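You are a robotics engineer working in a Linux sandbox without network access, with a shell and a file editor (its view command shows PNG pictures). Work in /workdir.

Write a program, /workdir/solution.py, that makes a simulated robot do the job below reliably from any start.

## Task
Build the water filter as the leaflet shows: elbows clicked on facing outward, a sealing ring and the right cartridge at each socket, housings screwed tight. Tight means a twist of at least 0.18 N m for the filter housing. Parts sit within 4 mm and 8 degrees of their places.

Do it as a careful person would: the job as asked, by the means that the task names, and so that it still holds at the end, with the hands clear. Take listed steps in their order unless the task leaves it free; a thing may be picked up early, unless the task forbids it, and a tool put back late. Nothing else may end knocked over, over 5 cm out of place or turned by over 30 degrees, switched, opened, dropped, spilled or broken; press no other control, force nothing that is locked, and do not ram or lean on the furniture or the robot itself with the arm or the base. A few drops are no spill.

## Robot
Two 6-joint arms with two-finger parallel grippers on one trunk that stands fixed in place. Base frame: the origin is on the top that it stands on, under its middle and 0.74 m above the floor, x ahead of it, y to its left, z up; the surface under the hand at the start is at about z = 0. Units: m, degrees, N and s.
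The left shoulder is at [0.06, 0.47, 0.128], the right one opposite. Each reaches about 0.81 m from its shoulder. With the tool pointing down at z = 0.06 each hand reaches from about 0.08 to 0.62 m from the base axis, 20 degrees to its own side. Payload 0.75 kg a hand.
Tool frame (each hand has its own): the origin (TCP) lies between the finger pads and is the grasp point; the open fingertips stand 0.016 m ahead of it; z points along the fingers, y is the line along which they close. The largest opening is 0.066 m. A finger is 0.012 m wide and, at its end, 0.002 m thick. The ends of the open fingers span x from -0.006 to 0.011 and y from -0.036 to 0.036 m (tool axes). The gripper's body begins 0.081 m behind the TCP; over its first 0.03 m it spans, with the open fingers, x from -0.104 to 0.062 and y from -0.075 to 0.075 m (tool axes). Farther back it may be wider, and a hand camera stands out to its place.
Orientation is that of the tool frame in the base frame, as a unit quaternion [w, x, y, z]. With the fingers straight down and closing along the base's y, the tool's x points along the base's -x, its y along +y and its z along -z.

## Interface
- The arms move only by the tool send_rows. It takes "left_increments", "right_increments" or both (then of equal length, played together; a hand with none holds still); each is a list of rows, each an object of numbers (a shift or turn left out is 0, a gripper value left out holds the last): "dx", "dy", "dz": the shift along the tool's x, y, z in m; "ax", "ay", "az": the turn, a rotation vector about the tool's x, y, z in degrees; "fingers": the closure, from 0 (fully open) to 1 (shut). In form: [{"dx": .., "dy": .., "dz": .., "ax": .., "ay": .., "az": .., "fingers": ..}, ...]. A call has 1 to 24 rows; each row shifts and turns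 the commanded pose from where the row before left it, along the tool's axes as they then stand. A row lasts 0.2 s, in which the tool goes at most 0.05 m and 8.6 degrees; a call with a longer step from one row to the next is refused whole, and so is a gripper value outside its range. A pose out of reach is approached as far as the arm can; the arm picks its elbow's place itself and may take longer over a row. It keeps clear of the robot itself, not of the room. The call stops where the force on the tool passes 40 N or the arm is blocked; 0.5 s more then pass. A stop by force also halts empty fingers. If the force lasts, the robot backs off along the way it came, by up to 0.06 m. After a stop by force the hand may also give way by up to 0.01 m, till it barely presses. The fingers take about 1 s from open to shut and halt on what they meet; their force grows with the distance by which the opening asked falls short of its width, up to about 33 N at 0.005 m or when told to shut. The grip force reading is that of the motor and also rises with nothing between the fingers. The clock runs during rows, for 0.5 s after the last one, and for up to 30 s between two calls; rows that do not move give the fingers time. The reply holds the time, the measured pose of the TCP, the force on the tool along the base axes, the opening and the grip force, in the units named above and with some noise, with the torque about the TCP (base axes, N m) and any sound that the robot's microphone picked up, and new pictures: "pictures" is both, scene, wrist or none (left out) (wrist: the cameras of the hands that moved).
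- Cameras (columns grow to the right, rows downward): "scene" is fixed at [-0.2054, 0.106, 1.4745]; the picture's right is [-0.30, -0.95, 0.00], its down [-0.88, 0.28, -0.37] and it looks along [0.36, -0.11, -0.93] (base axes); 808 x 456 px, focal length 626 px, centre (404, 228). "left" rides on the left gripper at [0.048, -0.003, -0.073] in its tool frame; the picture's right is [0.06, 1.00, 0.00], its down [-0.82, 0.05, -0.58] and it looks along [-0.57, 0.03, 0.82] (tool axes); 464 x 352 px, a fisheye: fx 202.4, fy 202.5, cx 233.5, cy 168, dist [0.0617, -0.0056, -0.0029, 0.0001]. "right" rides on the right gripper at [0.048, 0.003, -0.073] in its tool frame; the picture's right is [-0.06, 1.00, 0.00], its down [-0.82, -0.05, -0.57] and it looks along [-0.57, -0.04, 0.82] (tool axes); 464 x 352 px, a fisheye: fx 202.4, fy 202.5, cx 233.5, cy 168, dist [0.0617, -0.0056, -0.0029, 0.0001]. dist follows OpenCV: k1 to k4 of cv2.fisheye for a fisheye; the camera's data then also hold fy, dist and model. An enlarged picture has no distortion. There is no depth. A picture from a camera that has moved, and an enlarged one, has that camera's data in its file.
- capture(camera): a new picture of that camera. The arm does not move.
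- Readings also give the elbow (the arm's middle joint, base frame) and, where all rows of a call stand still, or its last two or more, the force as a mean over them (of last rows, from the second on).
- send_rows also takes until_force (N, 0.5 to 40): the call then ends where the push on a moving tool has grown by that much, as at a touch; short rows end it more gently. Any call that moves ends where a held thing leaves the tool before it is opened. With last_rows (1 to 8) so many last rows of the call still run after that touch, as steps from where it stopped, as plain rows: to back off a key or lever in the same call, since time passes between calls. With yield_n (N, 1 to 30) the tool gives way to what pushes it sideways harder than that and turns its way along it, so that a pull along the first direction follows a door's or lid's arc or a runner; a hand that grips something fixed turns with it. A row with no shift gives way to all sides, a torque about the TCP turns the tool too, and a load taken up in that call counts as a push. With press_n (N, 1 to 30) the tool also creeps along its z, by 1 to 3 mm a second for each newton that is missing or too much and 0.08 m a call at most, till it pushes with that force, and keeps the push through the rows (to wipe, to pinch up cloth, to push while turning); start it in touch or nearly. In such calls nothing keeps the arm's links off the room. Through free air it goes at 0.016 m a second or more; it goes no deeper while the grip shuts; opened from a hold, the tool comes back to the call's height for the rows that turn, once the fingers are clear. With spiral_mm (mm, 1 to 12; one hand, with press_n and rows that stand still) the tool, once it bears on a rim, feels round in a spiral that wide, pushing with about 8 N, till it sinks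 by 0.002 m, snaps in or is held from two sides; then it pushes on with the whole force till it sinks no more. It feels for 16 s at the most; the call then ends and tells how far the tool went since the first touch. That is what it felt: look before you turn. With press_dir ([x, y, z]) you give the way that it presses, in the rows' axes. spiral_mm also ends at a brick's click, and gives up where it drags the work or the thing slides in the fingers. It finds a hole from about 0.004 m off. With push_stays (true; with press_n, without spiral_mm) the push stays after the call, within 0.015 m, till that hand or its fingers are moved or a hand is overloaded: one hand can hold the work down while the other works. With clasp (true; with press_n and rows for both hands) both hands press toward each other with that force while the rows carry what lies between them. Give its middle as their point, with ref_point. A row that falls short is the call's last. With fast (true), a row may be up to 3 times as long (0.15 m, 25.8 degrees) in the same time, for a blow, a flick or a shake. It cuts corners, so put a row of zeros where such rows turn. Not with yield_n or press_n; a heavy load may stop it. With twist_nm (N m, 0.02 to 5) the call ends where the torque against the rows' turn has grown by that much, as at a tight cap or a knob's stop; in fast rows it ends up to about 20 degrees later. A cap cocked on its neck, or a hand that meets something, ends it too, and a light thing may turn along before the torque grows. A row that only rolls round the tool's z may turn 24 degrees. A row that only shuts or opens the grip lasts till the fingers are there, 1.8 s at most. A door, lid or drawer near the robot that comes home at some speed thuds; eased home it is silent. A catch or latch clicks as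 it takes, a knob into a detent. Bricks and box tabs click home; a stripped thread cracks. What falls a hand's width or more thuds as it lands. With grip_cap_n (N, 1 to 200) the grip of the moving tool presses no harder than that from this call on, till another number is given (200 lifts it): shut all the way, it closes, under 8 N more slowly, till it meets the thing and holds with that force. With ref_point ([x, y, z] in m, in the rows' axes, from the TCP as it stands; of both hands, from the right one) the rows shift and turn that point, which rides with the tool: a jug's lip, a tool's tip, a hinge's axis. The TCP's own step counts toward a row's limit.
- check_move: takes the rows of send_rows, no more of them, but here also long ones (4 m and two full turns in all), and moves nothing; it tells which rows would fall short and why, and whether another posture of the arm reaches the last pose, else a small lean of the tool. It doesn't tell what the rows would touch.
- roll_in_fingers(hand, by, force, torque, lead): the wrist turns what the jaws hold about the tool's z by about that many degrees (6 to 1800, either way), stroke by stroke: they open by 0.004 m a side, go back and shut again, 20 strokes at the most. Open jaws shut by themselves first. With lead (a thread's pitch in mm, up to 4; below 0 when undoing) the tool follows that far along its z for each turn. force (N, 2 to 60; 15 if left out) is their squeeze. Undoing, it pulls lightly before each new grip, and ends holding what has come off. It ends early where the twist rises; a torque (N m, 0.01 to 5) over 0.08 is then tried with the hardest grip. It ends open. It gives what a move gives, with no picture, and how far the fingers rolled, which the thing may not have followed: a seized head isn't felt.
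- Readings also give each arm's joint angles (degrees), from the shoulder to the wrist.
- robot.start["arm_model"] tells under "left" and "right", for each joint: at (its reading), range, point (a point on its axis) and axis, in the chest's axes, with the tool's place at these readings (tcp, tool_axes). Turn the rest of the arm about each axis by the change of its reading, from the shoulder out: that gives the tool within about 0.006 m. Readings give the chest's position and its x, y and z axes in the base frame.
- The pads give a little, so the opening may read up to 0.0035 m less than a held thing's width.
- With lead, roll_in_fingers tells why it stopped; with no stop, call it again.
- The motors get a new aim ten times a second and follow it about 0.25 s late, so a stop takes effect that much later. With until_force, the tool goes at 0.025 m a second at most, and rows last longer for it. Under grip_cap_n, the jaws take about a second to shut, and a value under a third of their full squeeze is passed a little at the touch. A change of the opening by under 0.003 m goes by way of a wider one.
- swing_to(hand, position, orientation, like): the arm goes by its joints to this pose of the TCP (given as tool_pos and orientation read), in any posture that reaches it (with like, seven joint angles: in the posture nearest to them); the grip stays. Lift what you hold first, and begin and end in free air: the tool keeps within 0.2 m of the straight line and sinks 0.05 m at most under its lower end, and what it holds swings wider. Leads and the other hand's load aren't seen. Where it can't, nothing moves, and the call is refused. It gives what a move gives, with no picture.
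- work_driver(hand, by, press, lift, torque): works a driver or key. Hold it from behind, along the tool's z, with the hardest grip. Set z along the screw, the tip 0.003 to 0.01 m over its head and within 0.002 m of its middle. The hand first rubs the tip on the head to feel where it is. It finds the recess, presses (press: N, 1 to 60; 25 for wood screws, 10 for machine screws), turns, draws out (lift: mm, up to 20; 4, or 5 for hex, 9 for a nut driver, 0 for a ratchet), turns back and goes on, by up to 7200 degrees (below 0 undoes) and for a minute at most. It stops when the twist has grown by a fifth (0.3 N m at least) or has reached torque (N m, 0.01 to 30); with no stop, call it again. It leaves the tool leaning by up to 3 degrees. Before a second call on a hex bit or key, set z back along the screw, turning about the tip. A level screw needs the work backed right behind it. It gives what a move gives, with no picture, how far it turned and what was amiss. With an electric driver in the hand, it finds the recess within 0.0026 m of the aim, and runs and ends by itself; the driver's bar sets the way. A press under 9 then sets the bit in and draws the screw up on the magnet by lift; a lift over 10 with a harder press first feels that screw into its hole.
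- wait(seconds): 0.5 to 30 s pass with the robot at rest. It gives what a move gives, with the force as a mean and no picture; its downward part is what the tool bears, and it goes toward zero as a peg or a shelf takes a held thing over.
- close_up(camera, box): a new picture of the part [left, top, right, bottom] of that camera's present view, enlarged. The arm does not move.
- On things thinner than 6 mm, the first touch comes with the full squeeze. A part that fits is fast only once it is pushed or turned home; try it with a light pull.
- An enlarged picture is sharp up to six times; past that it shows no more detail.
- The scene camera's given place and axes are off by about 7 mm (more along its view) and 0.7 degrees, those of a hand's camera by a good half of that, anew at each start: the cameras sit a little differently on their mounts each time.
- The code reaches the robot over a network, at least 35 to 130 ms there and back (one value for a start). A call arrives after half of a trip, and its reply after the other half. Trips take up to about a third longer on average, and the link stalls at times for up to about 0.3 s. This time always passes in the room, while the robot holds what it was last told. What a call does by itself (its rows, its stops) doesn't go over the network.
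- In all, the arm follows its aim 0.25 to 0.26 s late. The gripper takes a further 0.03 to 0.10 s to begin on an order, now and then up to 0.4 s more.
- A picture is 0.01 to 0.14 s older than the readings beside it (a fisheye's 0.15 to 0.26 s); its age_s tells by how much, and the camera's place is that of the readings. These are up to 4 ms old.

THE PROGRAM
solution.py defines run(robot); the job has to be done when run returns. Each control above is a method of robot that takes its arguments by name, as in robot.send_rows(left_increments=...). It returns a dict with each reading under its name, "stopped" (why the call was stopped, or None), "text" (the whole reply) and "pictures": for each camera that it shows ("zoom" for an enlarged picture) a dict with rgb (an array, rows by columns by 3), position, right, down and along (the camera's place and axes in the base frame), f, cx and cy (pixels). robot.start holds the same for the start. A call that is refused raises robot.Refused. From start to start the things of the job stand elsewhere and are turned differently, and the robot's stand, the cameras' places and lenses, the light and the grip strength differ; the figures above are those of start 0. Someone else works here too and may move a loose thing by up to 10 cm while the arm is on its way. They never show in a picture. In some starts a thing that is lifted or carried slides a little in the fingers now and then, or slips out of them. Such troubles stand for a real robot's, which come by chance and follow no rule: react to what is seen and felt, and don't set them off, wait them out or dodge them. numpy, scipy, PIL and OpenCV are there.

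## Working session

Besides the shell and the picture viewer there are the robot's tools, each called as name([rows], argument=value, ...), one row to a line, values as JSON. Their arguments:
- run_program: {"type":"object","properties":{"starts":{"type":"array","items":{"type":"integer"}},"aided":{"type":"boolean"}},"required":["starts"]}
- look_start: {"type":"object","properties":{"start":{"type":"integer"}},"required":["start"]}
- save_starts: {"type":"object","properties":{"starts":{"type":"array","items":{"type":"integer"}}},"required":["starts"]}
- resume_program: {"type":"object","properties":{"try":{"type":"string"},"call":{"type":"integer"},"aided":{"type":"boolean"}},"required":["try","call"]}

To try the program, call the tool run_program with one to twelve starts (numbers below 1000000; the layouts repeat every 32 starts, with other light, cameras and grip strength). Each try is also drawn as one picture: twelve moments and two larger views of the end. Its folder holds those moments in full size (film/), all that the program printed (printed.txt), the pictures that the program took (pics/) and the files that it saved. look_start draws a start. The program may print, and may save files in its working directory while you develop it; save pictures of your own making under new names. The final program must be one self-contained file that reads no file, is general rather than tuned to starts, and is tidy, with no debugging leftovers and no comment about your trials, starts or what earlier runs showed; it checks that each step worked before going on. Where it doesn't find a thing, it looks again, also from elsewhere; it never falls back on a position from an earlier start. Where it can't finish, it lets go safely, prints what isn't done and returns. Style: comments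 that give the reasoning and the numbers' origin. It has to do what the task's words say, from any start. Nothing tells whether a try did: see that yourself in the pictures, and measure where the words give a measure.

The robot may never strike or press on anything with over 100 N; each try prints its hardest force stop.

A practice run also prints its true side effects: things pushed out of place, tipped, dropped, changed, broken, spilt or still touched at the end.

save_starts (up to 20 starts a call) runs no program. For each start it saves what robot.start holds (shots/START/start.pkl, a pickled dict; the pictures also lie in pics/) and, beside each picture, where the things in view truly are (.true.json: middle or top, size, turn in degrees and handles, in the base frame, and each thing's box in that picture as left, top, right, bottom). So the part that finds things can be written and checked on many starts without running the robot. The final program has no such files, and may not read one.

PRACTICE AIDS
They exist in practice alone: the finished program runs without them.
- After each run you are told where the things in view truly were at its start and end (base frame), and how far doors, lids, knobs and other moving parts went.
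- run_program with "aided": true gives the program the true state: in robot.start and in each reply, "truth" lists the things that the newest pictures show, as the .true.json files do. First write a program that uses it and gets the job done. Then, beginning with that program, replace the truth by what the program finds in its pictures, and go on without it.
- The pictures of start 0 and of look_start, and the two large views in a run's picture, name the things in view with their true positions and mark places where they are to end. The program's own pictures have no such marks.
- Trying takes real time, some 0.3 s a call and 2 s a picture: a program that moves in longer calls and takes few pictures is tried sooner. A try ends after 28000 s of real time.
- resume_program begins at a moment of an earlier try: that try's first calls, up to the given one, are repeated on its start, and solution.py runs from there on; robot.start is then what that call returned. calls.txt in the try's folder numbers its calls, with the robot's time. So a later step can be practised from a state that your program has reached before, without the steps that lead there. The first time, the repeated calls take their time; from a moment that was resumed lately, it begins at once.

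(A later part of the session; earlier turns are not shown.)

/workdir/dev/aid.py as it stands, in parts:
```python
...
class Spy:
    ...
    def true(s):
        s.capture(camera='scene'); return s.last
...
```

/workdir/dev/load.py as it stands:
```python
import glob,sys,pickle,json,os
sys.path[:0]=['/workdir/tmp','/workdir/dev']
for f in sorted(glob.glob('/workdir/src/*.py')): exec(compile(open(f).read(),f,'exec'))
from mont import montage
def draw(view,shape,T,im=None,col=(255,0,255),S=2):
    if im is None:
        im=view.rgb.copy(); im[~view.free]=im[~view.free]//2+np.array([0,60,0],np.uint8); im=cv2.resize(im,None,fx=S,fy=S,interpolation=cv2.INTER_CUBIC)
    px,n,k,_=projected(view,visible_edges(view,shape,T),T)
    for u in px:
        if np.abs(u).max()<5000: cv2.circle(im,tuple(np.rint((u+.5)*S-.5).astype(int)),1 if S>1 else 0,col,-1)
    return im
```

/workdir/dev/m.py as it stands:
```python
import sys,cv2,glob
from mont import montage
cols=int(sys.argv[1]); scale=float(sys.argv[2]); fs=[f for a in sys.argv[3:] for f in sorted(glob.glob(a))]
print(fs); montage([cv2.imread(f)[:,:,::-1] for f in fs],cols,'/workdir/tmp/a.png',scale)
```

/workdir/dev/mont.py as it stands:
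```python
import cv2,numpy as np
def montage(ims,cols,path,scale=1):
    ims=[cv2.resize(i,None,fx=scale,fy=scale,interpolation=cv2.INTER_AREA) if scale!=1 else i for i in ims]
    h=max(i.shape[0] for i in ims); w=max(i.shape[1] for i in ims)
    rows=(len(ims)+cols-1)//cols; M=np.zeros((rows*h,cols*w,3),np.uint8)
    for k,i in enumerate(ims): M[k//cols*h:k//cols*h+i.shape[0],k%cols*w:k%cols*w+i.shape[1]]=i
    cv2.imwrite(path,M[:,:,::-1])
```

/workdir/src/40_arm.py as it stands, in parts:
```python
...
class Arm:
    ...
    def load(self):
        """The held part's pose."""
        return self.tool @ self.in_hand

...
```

```bash
cd /workdir; cat src/85_fit.py src/90_job.py; cat dev/tail.py
```

```text
# ---------------------------------------------------------------------------
# Fitting parts to the base, and screwing the housings tight.
# ---------------------------------------------------------------------------

# A housing sinks two turns of its 4 mm thread. The task asks for 0.18 N m; the wrist's
# reading may be 0.1 N m off, and from about 0.6 N m on the loose base turns along.
PITCH, THREAD, TIGHT = 0.004, 0.008, 0.33


class Fitting(Handling):
    def find_base(self, arm):
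        """The base's pose as the hand sees it now, or None. It may have been nudged."""
        bench, picture = self.bench, arm.picture()
        for shift, degrees in ((0.0005, 0.2), (0.005, 3)):
            base = bench.sight_base(arm, arm.view(picture), shift, degrees)
            if base is not None:
                return base
        return None

    def base_from_here(self, arm):
        """The base's pose as seen from here, which cancels the calibration's error, or else as it is known."""
        base = self.find_base(arm) if self.bench.faces_base(arm, arm.tool) else None
        return self.bench.base.pose if base is None else base

    def seek_base(self, arm, near):
        """Makes sure of the base from higher up, in a posture as like the given tool pose as may be."""
        bench = self.bench
        views = bench.viewpoints(arm, bench.base.pose[:3, 3], (0.3, 0.36), (0, 15, 30, 45), (-25, 0, 25), range(-90, 91, 45))
        poses = np.array([shifted(near, 0.06 * Z), *views])
        poses = poses[(bench.space(arm).clearance_at(poses) > 0.01) & [bench.faces_base(arm, tool) for tool in poses]]
        unlike = np.linalg.norm(arm.joints_for(poses) - arm.joints_for(near), axis=1)
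        for tool in poses[np.argsort(unlike)[:12:4]]:
            if bench.visit(arm, tool) and self.find_base(arm) is not None:
                return
        raise Trouble("the base is not where it was")

    def hover(self, arm, seat):
        """Brings the held part over its seat. Gives the seat as turned to suit the hand."""
        bench, part = self.bench, arm.holding
        for go in (self.seek_base, bench.travel):
            goal = self.planner.best_pose(arm, [bench.base.pose @ seat], part.clears + 0.012 - part.drop)
            seat = inv(bench.base.pose) @ goal
            go(arm, shifted(goal, (part.clears + 0.012) * Z) @ inv(arm.in_hand))
            if not self.see_held(arm):
                raise Trouble(f"the {part.name} was not seen in the hand")
        return seat

    def lower(self, arm, goal, height, step):
        """Takes the held part to a height over its goal in steps, each of which corrects the last.

        Tells whether it got there rather than coming to bear on something."""
        above = arm.load[2, 3] - goal[2, 3]
        for _ in range(int(abs(above - height) / step) + 5):
            level = max(height, above - step)
            arm.glide(shifted(goal, level * Z) @ inv(arm.in_hand), 0.04)
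            above = arm.load[2, 3] - goal[2, 3]
            # In free air the upward force reads within 4 N of zero.
            if abs(above - height) < 0.0015 or (above - level > step / 4 and arm.reading("contact_force")[2] > 6):
                break
        return above < height + 0.004

    def has_entered(self, arm, goal):
        self.see_held(arm)
        return arm.load[2, 3] - goal[2, 3] < arm.holding.entry - 0.0025

    def insert(self, arm, seat):
        """Puts the held part onto its stem, socket or spigot. Gives the seat as turned to suit the hand."""
        part = arm.holding
        seat = self.hover(arm, seat)
        base, arm.retreat = self.base_from_here(arm), arm.tool
        self.bench.link.sounds.clear()
        # If it catches on the rim and cannot feel its way in, the aim is tried a millimetre to each side.
        for aside in np.vstack([np.zeros(3), circle(0.001, n=4)]):
            if not self.lower(arm, base @ seat, part.entry + 0.007, 0.012):
                raise Trouble(f"something is in the way of the {part.name}")
            base = self.base_from_here(arm)
            self.see_held(arm)
            goal = shifted(base @ seat, aside)
            arm.settle(shifted(goal, (part.entry + 0.003) * Z) @ inv(arm.in_hand), arm.in_hand[:3, 3], 0.0006, 0.0015)
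            self.lower(arm, goal, part.entry - 0.005, 0.003)
            if self.has_entered(arm, goal):
                break
            if part.push:
                arm.press(max(part.push, 8), 4, spiral_mm=3)
                if self.has_entered(arm, goal):
                    break
        else:
            raise Trouble(f"the {part.name} does not go onto its place")
        # The guide has centred it by now, better than any picture could.
        self.push_home(arm, shifted(goal, (arm.load - goal)[:3, 3] * [1, 1, 0]))
        self.let_go(arm)
        return seat

    def push_home(self, arm, goal):
        part, sounds = arm.holding, self.bench.link.sounds
        if part.kind != "elbow":
            self.lower(arm, goal, part.drop + 0.001, 0.005)
            if part.push:
                arm.press(part.push, 5)
            return
        for more in (0, 4, 8):
            if sounds[-1:] != ["snap"]:
                arm.press(part.push + more, 10)
        if sounds[-1:] != ["snap"]:
            raise Trouble(f"the {part.name} did not click")

    def is_seated(self, arm, part, seat):
        """Looks at a part that the hand has just left on the base."""
        part.pose = goal = self.base_from_here(arm) @ seat
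        if not self.see(arm, part, 0.003):
            raise Trouble(f"the {part.name} is not seen on its place")
        miss = (part.pose - goal)[:3, 3]
        degrees = angle(part.pose[:3, 2], Z) if len(part.spins) > 1 else gap(goal, part.pose)[1]
        # The task allows 4 mm and 8 degrees. A part can only be this low where its guide centres it.
        return np.hypot(*miss[:2]) < 0.006 and miss[2] < 0.0035 and degrees < 6

    # -- Screwing.

    def stroke(self, housing):
        """The arm, and the grips on the cap that make the longest clockwise stroke with the least lean.

        The far socket may be out of reach of an upright hand. A leaning one goes round the housing's axis."""
        bench, azimuths, options = self.bench, np.arange(360, -360, -10), []
        place = pose(housing.pose[:3, 3])
        for arm, lean in itertools.product(bench.arms, (0, 7, -7, 14, -14, 21, -21)):
            grips = np.array([pose(0.114 * Z, leaning(azimuth, lean)) for azimuth in azimuths])
            q, space = arm.joints_for(place @ grips), Space(arm, bench.blocks([housing]), OPEN)
            # A nearly straight arm is too stiff along itself to give way to the housing.
            good = (space.clearance(q) > 0.004) & (q[:, 2] > 32)
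            starts = space.clearance_at(backed(place @ grips, STAND_OFF)) > 0.004
            good[1:] &= np.abs(np.diff(q, axis=0)).max(1) < 25
            for first in np.flatnonzero(starts[:36]):
                count = np.cumprod(good[first:first + 19]).sum()
                if count > 6:
                    merit = count - abs(lean) - np.abs(q[first:first + count, 5]).max() / 100 + q[first, 2] / 100
                    options.append((merit, arm, grips[first:first + count]))
        if not options:
            raise Trouble("no hand can turn the housing")
        _, arm, grips = max(options, key=lambda option: option[0])
        return arm, inv(housing.pose) @ place @ grips

    def twist(self, arm):
        """The torque against a clockwise turn. Only the last joint bears it, and that has little friction."""
        return -arm.reading("moment") @ arm.read_pose[:3, 2]

    def tighten(self, arm, centre):
        """Turns on in small steps; whether the twist gets as far as TIGHT."""
        for _ in range(8):
            if self.twist(arm) > TIGHT:
                return True
            arm.glide(pose(centre, rz(-1.5)) @ pose(-centre) @ arm.tool)
        return self.twist(arm) > TIGHT

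    def screw(self, housing):
        """Turns a housing that rests on its thread until it is tight. Gives the arm that did it."""
        housing.pose = self.bench.base.pose @ housing.seat
        arm, grips = self.stroke(housing)
        self.reach(arm, housing, grips[0])
        place = pose(housing.pose[:3, 3], aligning(housing.pose[:3, 2], Z) @ housing.pose[:3, :3])
        sinking = PITCH / 36 * np.arange(len(grips))
        for _ in range(int(1.5 * THREAD / sinking[-1]) + 1):
            self.move_in(arm, place @ grips[0])
            self.squeeze(arm, housing, grips[0])
            # Aiming a millimetre deeper keeps the housing on its thread.
            path = arm.joints_for([shifted(place @ T, -(0.001 + sunk) * Z) for T, sunk in zip(grips, sinking)])
            stopped = arm.follow(path[1:], 0.08, twist_nm=0.15)
            is_tight = (stopped or self.twist(arm) > 0.15) and self.tighten(arm, place[:3, 3])
            arm.set_opening(OPEN)
            if is_tight:
                self.withdraw(arm, OPEN)
                return arm
            done = np.abs(path - arm.joints).max(1).argmin()
            place = shifted(place, -min(sinking[done], place[2, 3] - housing.pose[2, 3] + THREAD) * Z)
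            arm.follow(arm.joints_for(place @ grips[done::-1]))
        raise Trouble("the housing does not get tight")
# ---------------------------------------------------------------------------
# The job, in the leaflet's order.
# ---------------------------------------------------------------------------

ATTEMPTS = 5


class Job:
    def __init__(self, robot):
        self.bench = Bench(robot)
        self.hands = Fitting(self.bench)
        self.tight = []

    def steps(self):
        """(the parts of which one is needed, its seat on the base) for each step."""
        bench = self.bench
        # The blue elbow goes on IN and the green one on OUT, each with its spout away from the other.
        steps = [([elbow], pose((*stem, elbow.level), rz(yaw))) for elbow, stem, yaw in zip(bench.elbows, STEMS, (180, 0))]
        for parts in (bench.rings, bench.cartridges, bench.housings):
            seats = [pose((*socket, parts[0].level)) for socket in SOCKETS]
            # The farthest socket comes first, so that the hand need not reach over what it has fitted.
            for k in np.argsort([-apply(bench.base.pose, seat[:3, 3])[0] for seat in seats]):
                steps.append(([parts[k]] if parts is bench.cartridges else parts, seats[k]))
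        return steps

    def prepare(self):
        bench = self.bench
        for arm in bench.arms:
            bench.rest(arm)
        for arm in bench.arms:
            bench.calibrate(arm)
            bench.rest(arm)
        bench.survey()

    def recover(self):
        for arm in self.bench.arms:
            self.hands.free_hand(arm)
        self.bench.survey()

    def choose(self, parts, seat):
        """The loose part that is easiest to fit there."""
        loose = [part for part in parts if part.pose is not None and part.seat is None]
        if not loose:
            raise Trouble(f"no {parts[0].name} was found")
        goal = self.bench.base.pose @ seat
        there = [part for part in loose if np.linalg.norm(part.middle - apply(goal, part.centroid)) < 0.03]
        return min(there or loose, key=lambda part: self.hands.planner.plan(part, seat, direct_only=True).cost)

    def fit(self, part, seat):
        hands = self.hands
        if part.is_in_doubt:
            hands.inspect(part)
        for _ in range(4):
            move = hands.planner.plan(part, seat)
            if move.arm is None:
                break
            hands.pick(part, move)
            if move.stage is None:
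                seat = hands.insert(move.arm, seat)
                if not hands.is_seated(move.arm, part, seat):
                    raise Trouble(f"the {part.name} does not sit right")
                part.seat = seat
                return
            hands.set_down(move.arm, [move.stage])
        raise Trouble(f"no way was found to bring the {part.name} to its place")

    def screw(self, housing):
        arm, seat = self.hands.screw(housing), shifted(housing.seat, -THREAD * Z)
        if not self.hands.is_seated(arm, housing, seat):
            raise Trouble("the housing has stopped before the end of its thread")
        housing.seat = seat
        self.tight.append(housing)

    def fitted(self, parts, seat):
        """The one of the parts that has been fitted there, or None."""
        return next((part for part in parts if part.seat is not None and gap(part.seat, seat)[0] < 0.02), None)

    def is_done(self, parts, seat):
        part = self.fitted(parts, seat)
        return part is not None and (part.kind != "housing" or part in self.tight)

    def do(self, parts, seat):
        if self.fitted(parts, seat) is None:
            self.fit(self.choose(parts, seat), seat)
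        if not self.is_done(parts, seat):
            self.screw(self.fitted(parts, seat))

    def build(self):
        self.prepare()
        for parts, seat in self.steps():
            for attempt in range(ATTEMPTS):
                try:
                    if attempt:
                        self.recover()
                    self.do(parts, seat)
                    break
                except Trouble as trouble:
                    print(f"Trying again: {trouble}.")
            else:
                raise Trouble(f"the {parts[0].name} could not be fitted")

    def finish(self):
        for arm in self.bench.arms:
            try:
                try:
                    self.hands.free_hand(arm)
                finally:
                    if arm.holding is not None:
                        self.hands.lay_down(arm)
                    self.bench.rest(arm)
            except Trouble as trouble:
                print(f"The {arm.side} hand could not be cleared: {trouble}.")
        undone = [parts[0].name for parts, seat in self.steps() if not self.is_done(parts, seat)]
        print(f"Not done: {', '.join(undone)}." if undone else "The filter is built.")


def run(robot):
    job = Job(robot)
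    try:
        job.build()
    except Trouble as trouble:
        print(f"Giving up: {trouble}.")
    job.finish()

# ===================== development tail =====================
import pickle, time, traceback, sys, types, os
np.set_printoptions(suppress=True, linewidth=200)
_m = types.ModuleType('sol'); sys.modules['sol'] = _m
for _k, _v in list(globals().items()):
    if isinstance(_v, (type, types.FunctionType)) and _v.__module__ == __name__ and not _k.startswith('_'):
        _v.__module__ = 'sol'; setattr(_m, _k, _v)
class Spy:
    def __init__(s, robot):
        s.r = robot; s.start = robot.start; s.Refused = robot.Refused; s.n = 0; s.f = open('spy.txt', 'w'); s.t = 0; s.t0 = time.time(); s.last = None
    def __getattr__(s, name):
        def f(**k):
            r = getattr(s.r, name)(**k); s.n += 1; s.t = r.get('t', s.t); s.last = r.get('truth') or s.last
            d = {a: (len(b) if 'increments' in a else b) for a, b in k.items() if a != 'press_dir'}
            extra = [l for l in r['text'].split('\n') if not l.startswith(('left_', 'right_', 'chest', 't:', 'left joints', 'right joints', 'truth')) and 'times; it has' not in l]
            side = 'left' if 'left_increments' in k or k.get('hand') == 'left' else 'right'
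            s.f.write(f"#{s.n} t={s.t} {name} {d} {r.get(side+'_tool_pos','')} F{r.get(side+'_contact_force','')} M{r.get(side+'_moment','')} w={r.get(side+'_grip_width','')} {' | '.join(extra)[:300]}\n"); s.f.flush()
            return r
        return f
def say(*a):
    R.f.write(f'>> {R.n} ' + ' '.join(str(x) for x in a) + '\n'); R.f.flush()
def mm(v): return np.round(np.asarray(v) * 1000, 1)
def dd(A, B):
    d = difference(A, B); M = A[:3, :3]; return f"{mm(M@d[:3])}mm {np.round(np.degrees(M@d[3:]),1)}deg"
def overlay(view, shape, T, name):
    im = np.clip(np.exp(view.log) - 12, 0, 255).astype(np.uint8); im[~view.free] = im[~view.free] // 2 + np.array([0, 60, 0], np.uint8)
    for u in projected(view, visible_edges(view, shape, T), T)[0]:
        if np.abs(u).max() < 5000: cv2.circle(im, tuple(np.rint(u).astype(int).tolist()), 1 if view.fisheye is None and view.size[0] > 300 else 0, (255, 0, 255), -1)
    cv2.imwrite(f'o{R.n:04d}_{name}.jpg', im[:, :, ::-1])
def keep(name, *things):
    def slim(v):
        if isinstance(v, list): return [slim(x) for x in v]
        if isinstance(v, View): v = copy.copy(v); v._blurred = {}; v.log = v.log.astype(np.float16)
        return v
    pickle.dump([slim(v) for v in things], open(f'k{R.n:04d}_{name}.pkl', 'wb'))
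def patch(owner, name):
    def deco(fn):
        old = owner[name] if isinstance(owner, dict) else getattr(owner, name)
        new = lambda *a, **k: fn(old, *a, **k)
        owner.__setitem__(name, new) if isinstance(owner, dict) else setattr(owner, name, new)
    return deco
G = globals(); LAST = []
@patch(G, 'fit_near')
def _(old, view, shape, T, cov):
    f = old(view, shape, T, cov); LAST.append((view, shape, T, cov, f)); return f
def lastfit(name):
    if not LAST: return ''
    v, shape, T, cov, f = max(LAST, key=lambda e: e[4].support); n = len(LAST); overlay(v, shape, f.pose, name)
    if f.support < .8: keep(name, v, shape.__self__, T, cov)
    LAST.clear(); return f"sup {f.support:.2f} n{f.count}" + (f" x{n}" if n > 1 else '')
@patch(Handling, 'see')
def _(old, s, arm, part, shift):
    T = part.pose; ok = old(s, arm, part, shift); say('see', ok, lastfit('see'), dd(T, part.pose)); return ok
@patch(Handling, 'see_held')
def _(old, s, arm):
    T = arm.in_hand; ok = old(s, arm); d = difference(inv(T), inv(arm.in_hand))
    say('held', ok, lastfit('held'), 'tool-in-part', mm(d[:3]), np.round(np.degrees(d[3:]), 1), 'w', arm.width, ('foot ' + dd(s.goal, arm.tool @ arm.in_hand)) if getattr(s, 'goal', None) is not None else ''); return ok
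@patch(Handling, 'inspect')
def _(old, s, part):
    T = part.pose; G['INSPECT'] = True
    try: old(s, part)
    finally: G['INSPECT'] = False
    say('inspect', part.name, dd(T, part.pose), 'tilt', round(part.tilt), 'mid', mm(part.middle))
INSPECT = False
@patch(G, 'best_fit')
def _(old, views, part, starts, **k):
    f = old(views, part, starts, **k)
    if INSPECT:
        say('best_fit', round(f.support, 2), 'colour', round(colour_match(views, part, f.pose), 2), len(views)); keep('inspect', views, part)
        for i, v in enumerate(views): overlay(v, part.outline, f.pose, f'inspect{i}')
    return f
@patch(Handling, 'check_surroundings')
def _(old, s, arm, tool):
    plain = G['fit']; notes = []
    def spy(views, shape, T, *a, **k):
        f = plain(views, shape, T, *a, **k); notes.append(f"{shape.__self__.name[:3]} {f.support:.2f}/{f.visible/len(shape(apply(inv(T),views[0].eye)).arrays()[0]):.1f}"); return f
    G['fit'] = spy
    try: old(s, arm, tool)
    finally: G['fit'] = plain; say('around', *notes)
@patch(Planner, 'plan')
def _(old, s, part, seat, direct_only=False):
    t = time.process_time(); m = old(s, part, seat, direct_only)
    if not direct_only: say('PLAN', part.name, mm(part.middle), 'tilt', round(part.tilt), 'NONE' if m.arm is None else f"cost {m.cost:.1f} {m.arm.side} lean {angle((m.rest@m.grip)[:3,2],-Z):.0f} grip {angle(m.grip[:3,2],-Z):.0f}", '' if m.stage is None else f'stage {mm(m.stage[:3,3])} {angle(m.stage[:3,2],Z):.0f}', f'{time.process_time()-t:.0f}s')
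    return m
@patch(Fitting, 'find_base')
def _(old, s, arm):
    B = s.bench.base.pose; plain = G['fit']; seen = []
    def spy(views, shape, T, *a, **k):
        f = plain(views, shape, T, *a, **k); seen.append((views[0], f)); return f
    G['fit'] = spy
    try: b = old(s, arm)
    finally: G['fit'] = plain
    v, f = max(seen, key=lambda e: e[1].support); overlay(v, base_outline, f.pose, 'base')
    if b is None: keep('base', v, B)
    say('base', f'sup {f.support:.2f} n{f.count}', None if b is None else dd(B, b), '' if b is None else 'local ' + dd(s.bench.base.pose, b)); return b
@patch(Fitting, 'lower')
def _(old, s, arm, goal, height, step):
    s.goal = goal; n = R.n; r = old(s, arm, goal, height, step); say(f'lower {height*1000:.0f} ({R.n-n})', dd(goal, arm.tool @ arm.in_hand), 'F', arm.reading('contact_force')); return r
@patch(Fitting, 'is_seated')
def _(old, s, arm, part, seat):
    s.goal = None; r = old(s, arm, part, seat); say('SEATED', part.name, r); return r
@patch(Fitting, 'stroke')
def _(old, s, h):
    arm, g = old(s, h); say('stroke', arm.side, len(g), 'lean', round(angle(g[0][:3, 2], -Z))); return arm, g
@patch(Fitting, 'twist')
def _(old, s, arm):
    r = old(s, arm); say('twist', round(r, 2), 'z', mm(arm.tool[2, 3]), 'F', arm.reading('contact_force')); return r
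@patch(Calibration, 'sight')
def _(old, s, arm, view, mark):
    E = mark.pose; r = old(s, arm, view, mark)
    if mark is not s.base: say('board', arm.side, None if r is None else dd(E, r))
    return r
@patch(Bench, 'survey')
def _(old, s):
    t = time.process_time(); old(s); say('SURVEY', f'{time.process_time()-t:.0f}s', 'missing', [p.name for p in s.parts if p.pose is None], 'leaflet', s.leaflet is not None, [b.found for b in s.boards], 'base', mm(s.base.pose[:2, 3]), round(heading(s.base.pose[:3, 0]), 1))
@patch(Trouble, '__init__')
def _(old, s, *a):
    old(s, *a); say('TROUBLE', *a)
def checkpoint(job):
    link = job.bench.link; r, rep = link.robot, link.reply; link.robot = None; link.reply = {k: v for k, v in rep.items() if k != 'pictures'}
    lenses = link.lenses
    pickle.dump(job, open(f'ck_{R.n}.pkl', 'wb')); link.robot, link.reply = r, rep
@patch(Job, 'do')
def _(old, s, parts, seat):
    if not s.is_done(parts, seat):
        checkpoint(s); say('STEP', parts[0].name, f't={R.t} real={time.time()-R.t0:.0f} cpu={time.process_time():.0f}')
        if STOP_AT and parts[0].kind == STOP_AT: raise KeyboardInterrupt
    old(s, parts, seat)
@patch(Fitting, 'screw')
def _(old, s, h):
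    checkpoint(JOB); say('SCREW'); return old(s, h)
_run = run
def run(robot):
    global R, JOB
    R = Spy(robot); RESUME = RESUMES.get(os.getcwd().split('start')[-1])
    try:
        if RESUME:
            JOB = pickle.load(open(f'/workdir/runs/{RESUME[0]}/ck_{RESUME[1]}.pkl', 'rb')); link = JOB.bench.link
            link.sounds = []; link.robot, link.reply, R.n = R, {**link.reply, **R.start}, RESUME[1]; JOB.prepare = lambda: None
        else: JOB = Job(R)
        job = JOB; plain = G['Job']
        if RESUME: del JOB.prepare; plain.prepare = lambda s: None
        G['Job'] = lambda r: job
        _run(R)
    except KeyboardInterrupt: pass
    except Exception: say(traceback.format_exc()); print(traceback.format_exc()[-700:])
    say('END', f't={R.t} real={time.time()-R.t0:.0f} cpu={time.process_time():.0f}')
```

```bash
cd /workdir; grep ">>" runs/028_start15/spy.txt | grep -v " board " | cut -c1-190 | grep -n -B12 -A40 "TROUBLE" | head -150
```

```text
145->> 408 lower 19 (3) [-0.2 -0.3 18.5]mm [-0.1 -0.   0.1]deg F [ 1.  -1.6  1.1]
146->> 409 held True sup 0.90 n126 tool-in-part [-0.1  0.  -0.1] [ 0.   0.1 -0. ] w 0.0306 foot [-0.3 -0.5 18.3]mm [-0.2 -0.1  0.1]deg
147->> 413 lower 1 (4) [-0.3  0.5  0.4]mm [ 0.1 -0.1 -0.1]deg F [-3.7  6.2 -0.6]
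148->> 418 base sup 0.94 n77 [-0.3  0.3 -0. ]mm [ 0.  0. -0.]deg local [-0.2  0.2 -0. ]mm [0. 0. 0.]deg
149->> 419 see True sup 0.92 n127 [ 0.3  0.2 -1.2]mm [-0.1  0.   0. ]deg
150->> 419 SEATED sediment cartridge True
151->> 419 STEP filter housing t=558.5 real=514 cpu=47
152->> 419 PLAN filter housing [ 451.3 -346.1   76.3] tilt 1 cost 2.0 right lean 19 grip 20  1s
153->> 423 around fil 0.00/0.0 fil 0.76/0.9 fil 0.85/1.0
154->> 425 see True sup 0.90 n161 [ 0.9 -0.2  1.5]mm [ 0.5 -0.3  0. ]deg
155->> 428 see True sup 0.92 n170 [ 0.1  0.5 -0. ]mm [-0. -0.  0.]deg
156->> 432 held True sup 0.83 n148 tool-in-part [0.2 0.1 0.9] [ 0.1  0.1 -0. ] w 0.055 
157:>> 433 TROUBLE the right arm fell short by 0.172 m (stopped in row 10 (right hand): the held thing left the tool; the commanded pose is now the measured one)
158->> 435 base sup 1.00 n87 [ 0.6 -0.3  0.1]mm [-0.  -0.1  0.1]deg local [ 0.4 -0.3  0.1]mm [-0.  -0.1  0. ]deg
159:>> 435 TROUBLE the filter housing has slipped out of the fingers
160->> 475 SURVEY 9s missing [] leaflet True [True, True] base [331.  -69.2] 20.1
161->> 475 STEP filter housing t=647.3 real=589 cpu=59
162->> 475 PLAN filter housing [ 452.4 -343.7   76.1] tilt 1 cost 2.1 right lean 19 grip 20  0s
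163->> 478 around fil 0.85/0.9 fil 0.00/0.0 fil 0.84/1.0
164->> 480 see True sup 0.96 n170 [0.6 0.5 1.7]mm [ 0.5 -0.2 -0. ]deg
165->> 485 see True sup 0.92 n168 [0.  0.1 0.1]mm [ 0. -0.  0.]deg
166->> 490 held True sup 0.88 n156 tool-in-part [-0.1 -0.   0. ] [-0.1 -0.   0. ] w 0.0533 
167->> 492 base sup 1.00 n59 [ 0.3 -1.7 -0.1]mm [-0.2 -0.   0.1]deg local [ 0.2 -1.3 -0.1]mm [-0.2 -0.   0. ]deg
168->> 493 held True sup 0.87 n152 tool-in-part [-0.1  0.1 -0. ] [-0.  0.  0.] w 0.0533 
169->> 495 held True sup 0.85 n151 tool-in-part [ 0.2 -0.  -0.1] [-0.  -0.1  0. ] w 0.0533 
170->> 503 lower 13 (8) [-0.3  0.5 11.2]mm [-0.1  0.2  0.2]deg F [-1.4 -1.2  0.1]
171->> 504 held True sup 0.73 n108 tool-in-part [-0.1  0.   0. ] [ 0.1 -0.  -0. ] w 0.0533 foot [-0.5  0.5 11.2]mm [-0.   0.3  0.2]deg
172->> 507 lower 1 (2) [-0.3 -0.   2. ]mm [ 0.2 -0.  -0.5]deg F [ 4.   6.2 -0.3]
173->> 508 held True sup 0.76 n111 tool-in-part [-0.  -0.   0.1] [-0.  0.  0.] w 0.0533 foot [-0.3 -0.1  2.1]mm [ 0.2 -0.1 -0.5]deg
174->> 509 lower 1 (1) [-0.9  1.   2.2]mm [ 0.2 -0.   0.4]deg F [-2.9 -4.1 -1.3]
175->> 514 see True sup 0.77 n134 [-0.1  0.4 -0.3]mm [-0.6 -0.1  0. ]deg
176->> 514 SEATED filter housing True
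177->> 514 SCREW
178->> 514 stroke right 13 lean 14
179->> 517 see True sup 0.85 n139 [ 0.3 -0.9 -0.5]mm [-0.4 -0.1 -0. ]deg
180->> 519 see True sup 0.84 n142 [-0.   0.8 -0.4]mm [-0.1 -0.  -0. ]deg
181->> 529 twist 0.05 z 154.5 F [1.9 3.5 0.1]
182->> 534 twist -0.17 z 154.8 F [-1.2 -1.  -4. ]
183->> 535 twist -0.1 z 154.8 F [ 9.2  9.4 -0.1]
184->> 536 twist -0.06 z 154.7 F [ 6.8  8.8 -4.1]
185->> 537 twist 0.07 z 154.7 F [ 6.3  6.3 -0.5]
186->> 538 twist 0.0 z 154.7 F [ 6.2  8.5 -1.5]
187->> 539 twist 0.02 z 154.7 F [ 4.9  7.1 -0.4]
188->> 540 twist 0.14 z 154.7 F [ 5.   6.4 -1.1]
189->> 541 twist 0.12 z 154.6 F [ 5.   6.3 -1.7]
190->> 542 twist 0.13 z 154.7 F [ 4.7  6.1 -0.9]
191->> 551 twist -0.12 z 154.0 F [-3.2 -5.7  0.2]
192->> 557 twist 0.02 z 151.3 F [-2.5 -5.9 -4.3]
193->> 563 twist 0.01 z 150.6 F [-4.4 -7.1 -0.7]
194->> 572 twist -0.01 z 149.1 F [-5.2 -7.9 -0.1]
195->> 579 twist -0.07 z 145.9 F [1.3 2.8 2.2]
196->> 580 twist 0.17 z 145.9 F [-0.5 -0.7  0.6]
197->> 581 twist 0.37 z 145.9 F [-0.7 -2.7 -2.6]
198->> 586 base sup 0.98 n93 [-0.3 -0.5  0. ]mm [-0.   0.  -0.2]deg local [-0.1 -0.2  0. ]mm [-0.   0.  -0.1]deg
199->> 587 see True sup 0.74 n125 [ 0.4  0.  -0.3]mm [-0.4 -0.3  0. ]deg
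```

```bash
cd /workdir; ls runs/028_start21 | grep inspect; cd dev; python3 m.py 3 1 ../runs/028_start21/o*_inspect*.jpg; cat kk.py; cat t4.py
```

```text
k0082_inspect.pkl
k0129_inspect.pkl
k0172_inspect.pkl
k0219_inspect.pkl
k0267_inspect.pkl
o0082_inspect0.jpg
o0082_inspect1.jpg
o0082_inspect2.jpg
o0129_inspect0.jpg
o0129_inspect1.jpg
o0129_inspect2.jpg
o0172_inspect0.jpg
o0172_inspect1.jpg
o0172_inspect2.jpg
o0219_inspect0.jpg
o0219_inspect1.jpg
o0219_inspect2.jpg
o0267_inspect0.jpg
o0267_inspect1.jpg
o0267_inspect2.jpg
['../runs/028_start21/o0082_inspect0.jpg', '../runs/028_start21/o0082_inspect1.jpg', '../runs/028_start21/o0082_inspect2.jpg', '../runs/028_start21/o0129_inspect0.jpg', '../runs/028_start21/o0129_inspect1.jpg', '../runs/028_start21/o0129_inspect2.jpg', '../runs/028_start21/o0172_inspect0.jpg', '../runs/028_start21/o0172_inspect1.jpg', '../runs/028_start21/o0172_inspect2.jpg', '../runs/028_start21/o0219_inspect0.jpg', '../runs/028_start21/o0219_inspect1.jpg', '../runs/028_start21/o0219_inspect2.jpg', '../runs/028_start21/o0267_inspect0.jpg', '../runs/028_start21/o0267_inspect1.jpg', '../runs/028_start21/o0267_inspect2.jpg']
from load import *
import types,load
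np.set_printoptions(suppress=True,linewidth=200)
m=types.ModuleType('sol'); m.__dict__.update(load.__dict__); sys.modules['sol']=m
def mm(v): return np.round(np.asarray(v)*1000,1)
def dd(A,B):
    d=difference(A,B); R=A[:3,:3]; return f"{mm(R@d[:3])}mm {np.round(np.degrees(R@d[3:]),1)}deg"
def K(f):
    o=pickle.load(open(f if f[0]=='/' else '/workdir/runs/'+f,'rb'))
    def fix(v):
        if isinstance(v,list): return [fix(x) for x in v]
        if isinstance(v,View): v.log=v.log.astype(np.float32)
        return v
    return fix(o)
def marks(view,shape,T,S=2,reach=2):
    im=np.clip(np.exp(view.log)-12,0,255).astype(np.uint8); im[~view.free]=im[~view.free]//2+np.array([0,60,0],np.uint8); im=cv2.resize(im,None,fx=S,fy=S,interpolation=cv2.INTER_CUBIC)
    e=visible_edges(view,shape,T); px,n,k,_=projected(view,e,T); seen=view.shows(px+np.array([-2,0,2])[:,None,None]*n).all(0)
    sl,off,found=edge_offsets(view,e,T,reach); ok=found&(np.abs(off)<np.maximum(1.2,.0004*np.linalg.norm(sl[:,:3],axis=1)))
    for u,g,f in zip(px[seen],ok,found): cv2.circle(im,tuple(np.rint((u+.5)*S-.5).astype(int).tolist()),1,(0,255,255) if g else (255,0,0) if f else (255,0,255),-1)
    return im
def show(ims,cols=3,scale=1): montage(ims,cols,'/workdir/tmp/a.png',scale)
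def pics_at(run,arm,kind='zoom'):
    out=[]; cam=(arm.read_pose@arm.nominal_mount)[:3,3]
    for f in sorted(glob.glob(f'/workdir/runs/{run}/pics/*_{kind}.json')):
        d=json.load(open(f))
        if np.linalg.norm(np.array(d['position'])-cam)<.0025: d['rgb']=cv2.imread(f[:-4]+'png')[:,:,::-1]; out.append(d)
    return out
from kk import *
from scipy.optimize import least_squares
out,=K(glob.glob('/workdir/runs/026_start21/k*_ref.pkl')[0]); seat=pose((*SOCKETS[2],.0435))
fixB=lambda v,B: shifted(B,(v.eye-apply(B,[0,0,.03]))*(1-85.5/86.85))
out=[(v,fixB(v,B)) for v,B in out]
def make(p):
    h=Housing('h','white'); r,ct,bore,cf,cr,H,bw,bh,z0=p/1000
    h.radius,h.COLLAR_TOP,h.BORE,h.CAP_FOOT,h.CAP_RADIUS=r,ct,bore,cf,cr
    h.COLLAR=lathe((r,z0),(r,ct)); h.CAP=lathe((cr,cf),(cr,H-bh),(cr-bw,H)); return h
p=np.array([27.8,14.5,23.7,106.5,27.4,125,3,3,0.]); p0=p.copy(); T=seat.copy(); d=np.zeros((len(out),6))
def poses(x): return [B@nudge(nudge(seat,np.r_[x[9:11]/1000,0,np.radians(x[11:13]),0]),np.r_[x[13+3*i:16+3*i]/1000,0,0,0]) for i,(v,B) in enumerate(out)]
x=np.r_[p,np.zeros(4+3*len(out))]
for it,reach in enumerate((10,8,5,3,3)):
    h=make(x[:9]); obs=[]
    for (v,B),T in zip(out,poses(x)):
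        ed=visible_edges(v,h.outline,T); px,n,k,_=projected(v,ed,T); seen=v.shows(px+np.array([-2,0,2])[:,None,None]*n).all(0)
        sl,off,found=edge_offsets(v,ed,T,reach); P=ed[0][seen][found]; tgt=(px[seen]+off[:,None]*n[seen])[found]; obs.append((P,tgt,n[seen][found]))
    q=x[:9].copy()
    def warp(P,p):
        r=np.hypot(P[:,0],P[:,1])*1000; z=P[:,2]*1000; u=unit(P*[1,1,0])
        col=z<50; isb=col&(r<26)
        dr=np.where(isb,p[2]-q[2],np.where(col,p[0]-q[0],np.interp(z,[q[5]-q[7],q[5]],[p[4]-q[4],p[4]-p[6]-q[4]+q[6]])))
        dz=np.interp(z,[q[8],q[1],q[3],q[5]-q[7],q[5]],[p[8]-q[8],p[1]-q[1],p[3]-q[3],p[5]-p[7]-q[5]+q[7],p[5]-q[5]])
        return P+(u*dr[:,None]+Z*dz[:,None])/1000
    def res(x):
        return np.r_[np.concatenate([((v.pixels(apply(T,warp(P,x[:9])))-t)*n).sum(1) for (v,B),T,(P,t,n) in zip(out,poses(x),obs)]),x[13:]/.25,(x[:9]-p0)/2]
    x=least_squares(res,x,loss='soft_l1',f_scale=.7).x; print(np.round(x[:13],2))
print(np.round(x[13:].reshape(-1,3),1))
h=make(x[:9]); ims=[]
for (v,B),T in zip(out,poses(x)):
    f=fit([v],h.outline,B@seat,h.unspun(spread(.004,2))); print(dd(B@seat,f.pose),round(f.support,2),mm(apply(inv(B@seat),v.eye)))
    ims.append(marks(v,h.outline,T))
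show(ims[:6],3,.62)
```

View /workdir/tmp/a.png

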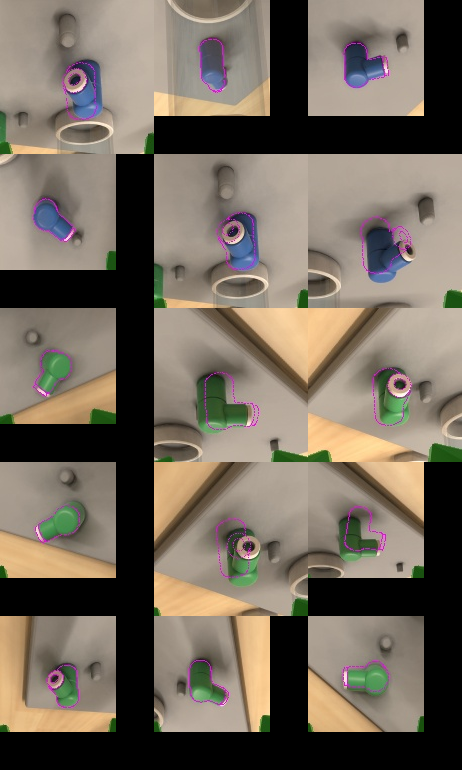

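```bash
cd /workdir; grep -n "^#43[0-6] " runs/028_start15/spy.txt | cut -c1-420; grep ">>" runs/028_start21/spy.txt | grep -v " board " | cut -c1-170 | head -40
```

```text
599:#430 t=577.6 send_rows {'right_increments': 2, 'grip_cap_n': 200} [0.4498, -0.3391, 0.1242] F[0.1, -0.7, 5.0] M[-0.16, 0.1, 0.01] w=0.055 
600:#431 t=579.6 send_rows {'right_increments': 7} [0.448, -0.3398, 0.1625] F[0.3, -0.5, -3.4] M[0.03, -0.1, -0.01] w=0.055 
601:#432 t=579.6 close_up {'camera': 'right', 'box': [115, 0, 335, 238]}  F M w= 
603:#433 t=582.7 send_rows {'right_increments': 14} [0.4237, -0.2189, 0.2786] F[5.5, 1.1, 2.3] M[0.01, 0.14, 0.0] w=0.0 heard: thud | stopped in row 10 (right hand): the held thing left the tool; the commanded pose is now the measured one
605:#434 t=584.9 send_rows {'right_increments': 8} [0.3155, -0.0849, 0.2838] F[-3.1, -5.2, -3.2] M[0.1, 0.01, 0.02] w=0.0 
606:#435 t=584.9 capture {'camera': 'right'}  F M w= taken
609:#436 t=586.2 send_rows {'left_increments': 2, 'grip_cap_n': 200} [0.2515, 0.4237, 0.2921] F[-0.2, 0.3, -0.1] M[-0.04, -0.03, -0.01] w=0.0658 
>> 75 SURVEY 17s missing [] leaflet True [True, True] base [290.1   7.7] 6.1
>> 75 STEP blue elbow t=123.1 real=106 cpu=22
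>> 82 best_fit 0.68 colour 0.65 3
>> 82 TROUBLE the blue elbow is not where it was
>> 122 SURVEY 15s missing [] leaflet True [True, True] base [290.8   8.2] 6.0
>> 122 STEP blue elbow t=224.4 real=192 cpu=39
>> 129 best_fit 0.69 colour 0.77 3
>> 129 inspect blue elbow [ 5.1  1.1 -0. ]mm [-2.7 -6.4  2.8]deg tilt 1 mid [ 323.5 -313.4   29.5]
>> 129 PLAN blue elbow [ 323.5 -313.4   29.5] tilt 1 cost 2.0 right lean 21 grip 20  0s
>> 132 around fil 0.91/0.9 fil 0.89/0.2 fil 0.78/0.3
>> 134 see True sup 0.96 n155 [ 1.2 -0.5  2.2]mm [-0.4  1.7 -0.2]deg
>> 136 see True sup 0.96 n155 [0.9 0.4 0.2]mm [-0.1 -0.6  0. ]deg
>> 140 held True sup 0.99 n111 tool-in-part [ 0.4 -0.1  1.4] [-0.4  0.1 -1.3] w 0.0177 
>> 142 base sup 1.00 n156 [-1.2  1.6  0.8]mm [ 0.1 -0.1  0.1]deg local [-0.4  1.1  0.8]mm [ 0.1 -0.1  0.2]deg
>> 143 held True sup 0.91 n106 tool-in-part [ 0.1  0.1 -0. ] [ 1.   0.4 -0.1] w 0.0177 
>> 145 held True sup 0.91 n106 tool-in-part [-0.1  0.   0.2] [ 0.1 -0.1 -0. ] w 0.0177 
>> 146 base sup 0.98 n150 [-0.2  2.   1.1]mm [ 0.1 -0.2  0.2]deg local [0.1 1.3 1.1]mm [ 0.1 -0.2  0.2]deg
>> 147 lower 21 (1) [-0.5  0.1 20.7]mm [ 0.1 -0.2 -0.2]deg F [-0.1  0.7  1.2]
>> 148 base sup 0.99 n154 [-0.5  1.1  0.7]mm [ 0.1 -0.1  0.2]deg local [-0.2  0.8  0.7]mm [ 0.1 -0.1  0.1]deg
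>> 149 held True sup 0.92 n106 tool-in-part [ 0.   0.  -0.1] [-0.1  0.   0. ] w 0.0177 foot [-0.4 -0.1 20.4]mm [-0.  -0.2 -0.2]deg
>> 157 lower 9 (3) [ 1.   0.6 10.2]mm [ 0.2 -0.   0.3]deg F [1.1 2.1 2.3]
>> 158 held True sup 0.90 n104 tool-in-part [-0.  0.  0.] [-0.  -0.1 -0.1] w 0.0177 foot [ 1.   0.6 10.2]mm [0.1 0.  0.2]deg
>> 163 base sup 0.98 n260 [-0.1  0.4  1.1]mm [ 0.1 -0.2  0. ]deg local [0.1 0.3 1.1]mm [ 0.1 -0.2  0. ]deg
>> 164 see True sup 0.93 n152 [ 2.8  1.2 -2.7]mm [ 0.  -1.1 -0.1]deg
>> 164 SEATED blue elbow True
>> 164 STEP green elbow t=293.6 real=253 cpu=44
>> 172 best_fit 0.46 colour 0.85 3
>> 172 TROUBLE the green elbow is not where it was
>> 211 SURVEY 14s missing [] leaflet True [True, True] base [289.7   9. ] 6.0
>> 211 STEP green elbow t=372.6 real=325 cpu=62
>> 219 best_fit 0.44 colour 0.73 3
>> 219 TROUBLE the green elbow is not where it was
>> 259 SURVEY 12s missing [] leaflet True [True, True] base [290.2   8.6] 6.0
>> 259 STEP green elbow t=473.2 real=406 cpu=77
>> 267 best_fit 0.9 colour 0.93 3
>> 267 inspect green elbow [ 7.8 -4.1  2.8]mm [-15.7 -10.7  -0.5]deg tilt 2 mid [ 282.5 -401.    30.7]
>> 267 PLAN green elbow [ 282.5 -401.    30.7] tilt 2 cost 3.3 right lean 2 grip 0  0s
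>> 270 around fil 0.91/0.8 fil 0.00/0.0 fil 0.90/0.8
>> 272 see True sup 1.00 n147 [-2.1 -0.3  3.6]mm [ 2.3  0.6 -0.9]deg
>> 274 see True sup 0.99 n149 [1.3 0.1 0.5]mm [ 0.1 -0.2  0.2]deg
```

```bash
cd /workdir/dev; ls ../shots/21/pics; python3 - <<'E'
import json
d=json.load(open('/workdir/shots/21/pics/000_scene.true.json'))
d=d if isinstance(d,list) else d.get('things',d)
for t in d:
    if 'elbow' in str(t.get('name')): print(t)
E
cat load.py | head -40; cat det4.py; ls
```

```text
000_left.json
000_left.png
000_left.true.json
000_right.json
000_right.png
000_right.true.json
000_scene.json
000_scene.png
000_scene.true.json
{'name': 'blue elbow', 'centre': [0.313, -0.313, 0.028], 'size': [0.034, 0.019, 0.031], 'yaw': -41.0, 'tilt': 0, 'foot_top_z': [0.012, 0.043], 'box': [522, 221, 538, 235]}
{'name': 'green elbow', 'centre': [0.271, -0.398, 0.028], 'size': [0.034, 0.019, 0.031], 'yaw': 133.0, 'tilt': 0, 'foot_top_z': [0.012, 0.043], 'box': [566, 245, 583, 261]}
import glob,sys,pickle,json,os
sys.path[:0]=['/workdir/tmp','/workdir/dev']
for f in sorted(glob.glob('/workdir/src/*.py')): exec(compile(open(f).read(),f,'exec'))
from mont import montage
def draw(view,shape,T,im=None,col=(255,0,255),S=2):
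    if im is None:
        im=view.rgb.copy(); im[~view.free]=im[~view.free]//2+np.array([0,60,0],np.uint8); im=cv2.resize(im,None,fx=S,fy=S,interpolation=cv2.INTER_CUBIC)
    px,n,k,_=projected(view,visible_edges(view,shape,T),T)
    for u in px:
        if np.abs(u).max()<5000: cv2.circle(im,tuple(np.rint((u+.5)*S-.5).astype(int)),1 if S>1 else 0,col,-1)
    return im
from sv2 import *
def report(b,T):
    o=[]
    for p in b.parts:
        tt=[t for t in T if t['name']==p.name]
        if p.pose is None: o.append(f'MISSING {p.name}'); continue
        m=np.vstack(p.solids()); m=apply(p.pose,(m.min(0)+m.max(0))/2); d=np.linalg.norm(np.array([t['centre'] for t in tt])-m,axis=1); t=tt[d.argmin()]
        tilt=min(abs(p.tilt-t['tilt']),abs(180-p.tilt-t['tilt']) if p.is_reversible else 999)
        if d.min()>.016 or tilt>(18 if p.kind=='elbow' else 5): o.append(f"{p.name} off {d.min()*1000:.0f} tilt {p.tilt:.0f}({t['tilt']})")
        if p.kind=='housing' and t['tilt']>45: o.append(f"h-yaw {wrap(heading(p.pose[:3,2])-t['yaw']):.0f}")
    t=[t for t in T if t['name']=='leaflet'][0]; L0=pose([*t['centre'][:2],0],rz(t['yaw']))@pose((0,-.096,0))
    o.append('leaflet '+('NONE' if b.leaflet is None else f'{gap(b.leaflet,L0)[0]*1000:.0f}')); o.append(str([x.found for x in b.boards])+str(len(b.board_blocks())))
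    return '; '.join(o)
if __name__=='__main__':
  for run in sys.argv[1:] or RUNS:
    link,arms,C,shots,T=old_survey(run); t0=time.time(); C.state[[29,50]]+=.002
    b=Bench(link.robot); b.arms,b.calibration,b.base,b.boards=arms,C,C.base,C.boards; b.base.found=True
    b.find_fixtures(shots); t1=time.time(); b.find_parts(shots)
    print(run,report(b,T),round(t1-t0),round(time.time()-t1),flush=True)
    b.link.robot=None; b.surveyed=True; b.truth=T; pickle.dump(b,open(f'/workdir/tmp/bench{run[9:]}.pkl','wb'))
__pycache__
aid.py
basefit.py
be.py
build.py
cal3.py
cal4.py
cam0.py
col.py
col2.py
det1.py
det2.py
det3.py
det4.py
e.py
ed.py
exp1.py
fingerfit.py
geomfit.py
kin0.py
kinfit.py
kinfit2.py
kk.py
lf.py
lh.py
lk4.py
load.py
look0.py
m.py
mont.py
parts1.py
parts2.py
parts3.py
parts4.py
pl1.py
pl2.py
pl3.py
reach.py
s.sh
stem.py
stic.py
stic2.py
sv.py
sv2.py
t1.py
t2.py
t3.py
t4.py
t5.py
tail.py
```

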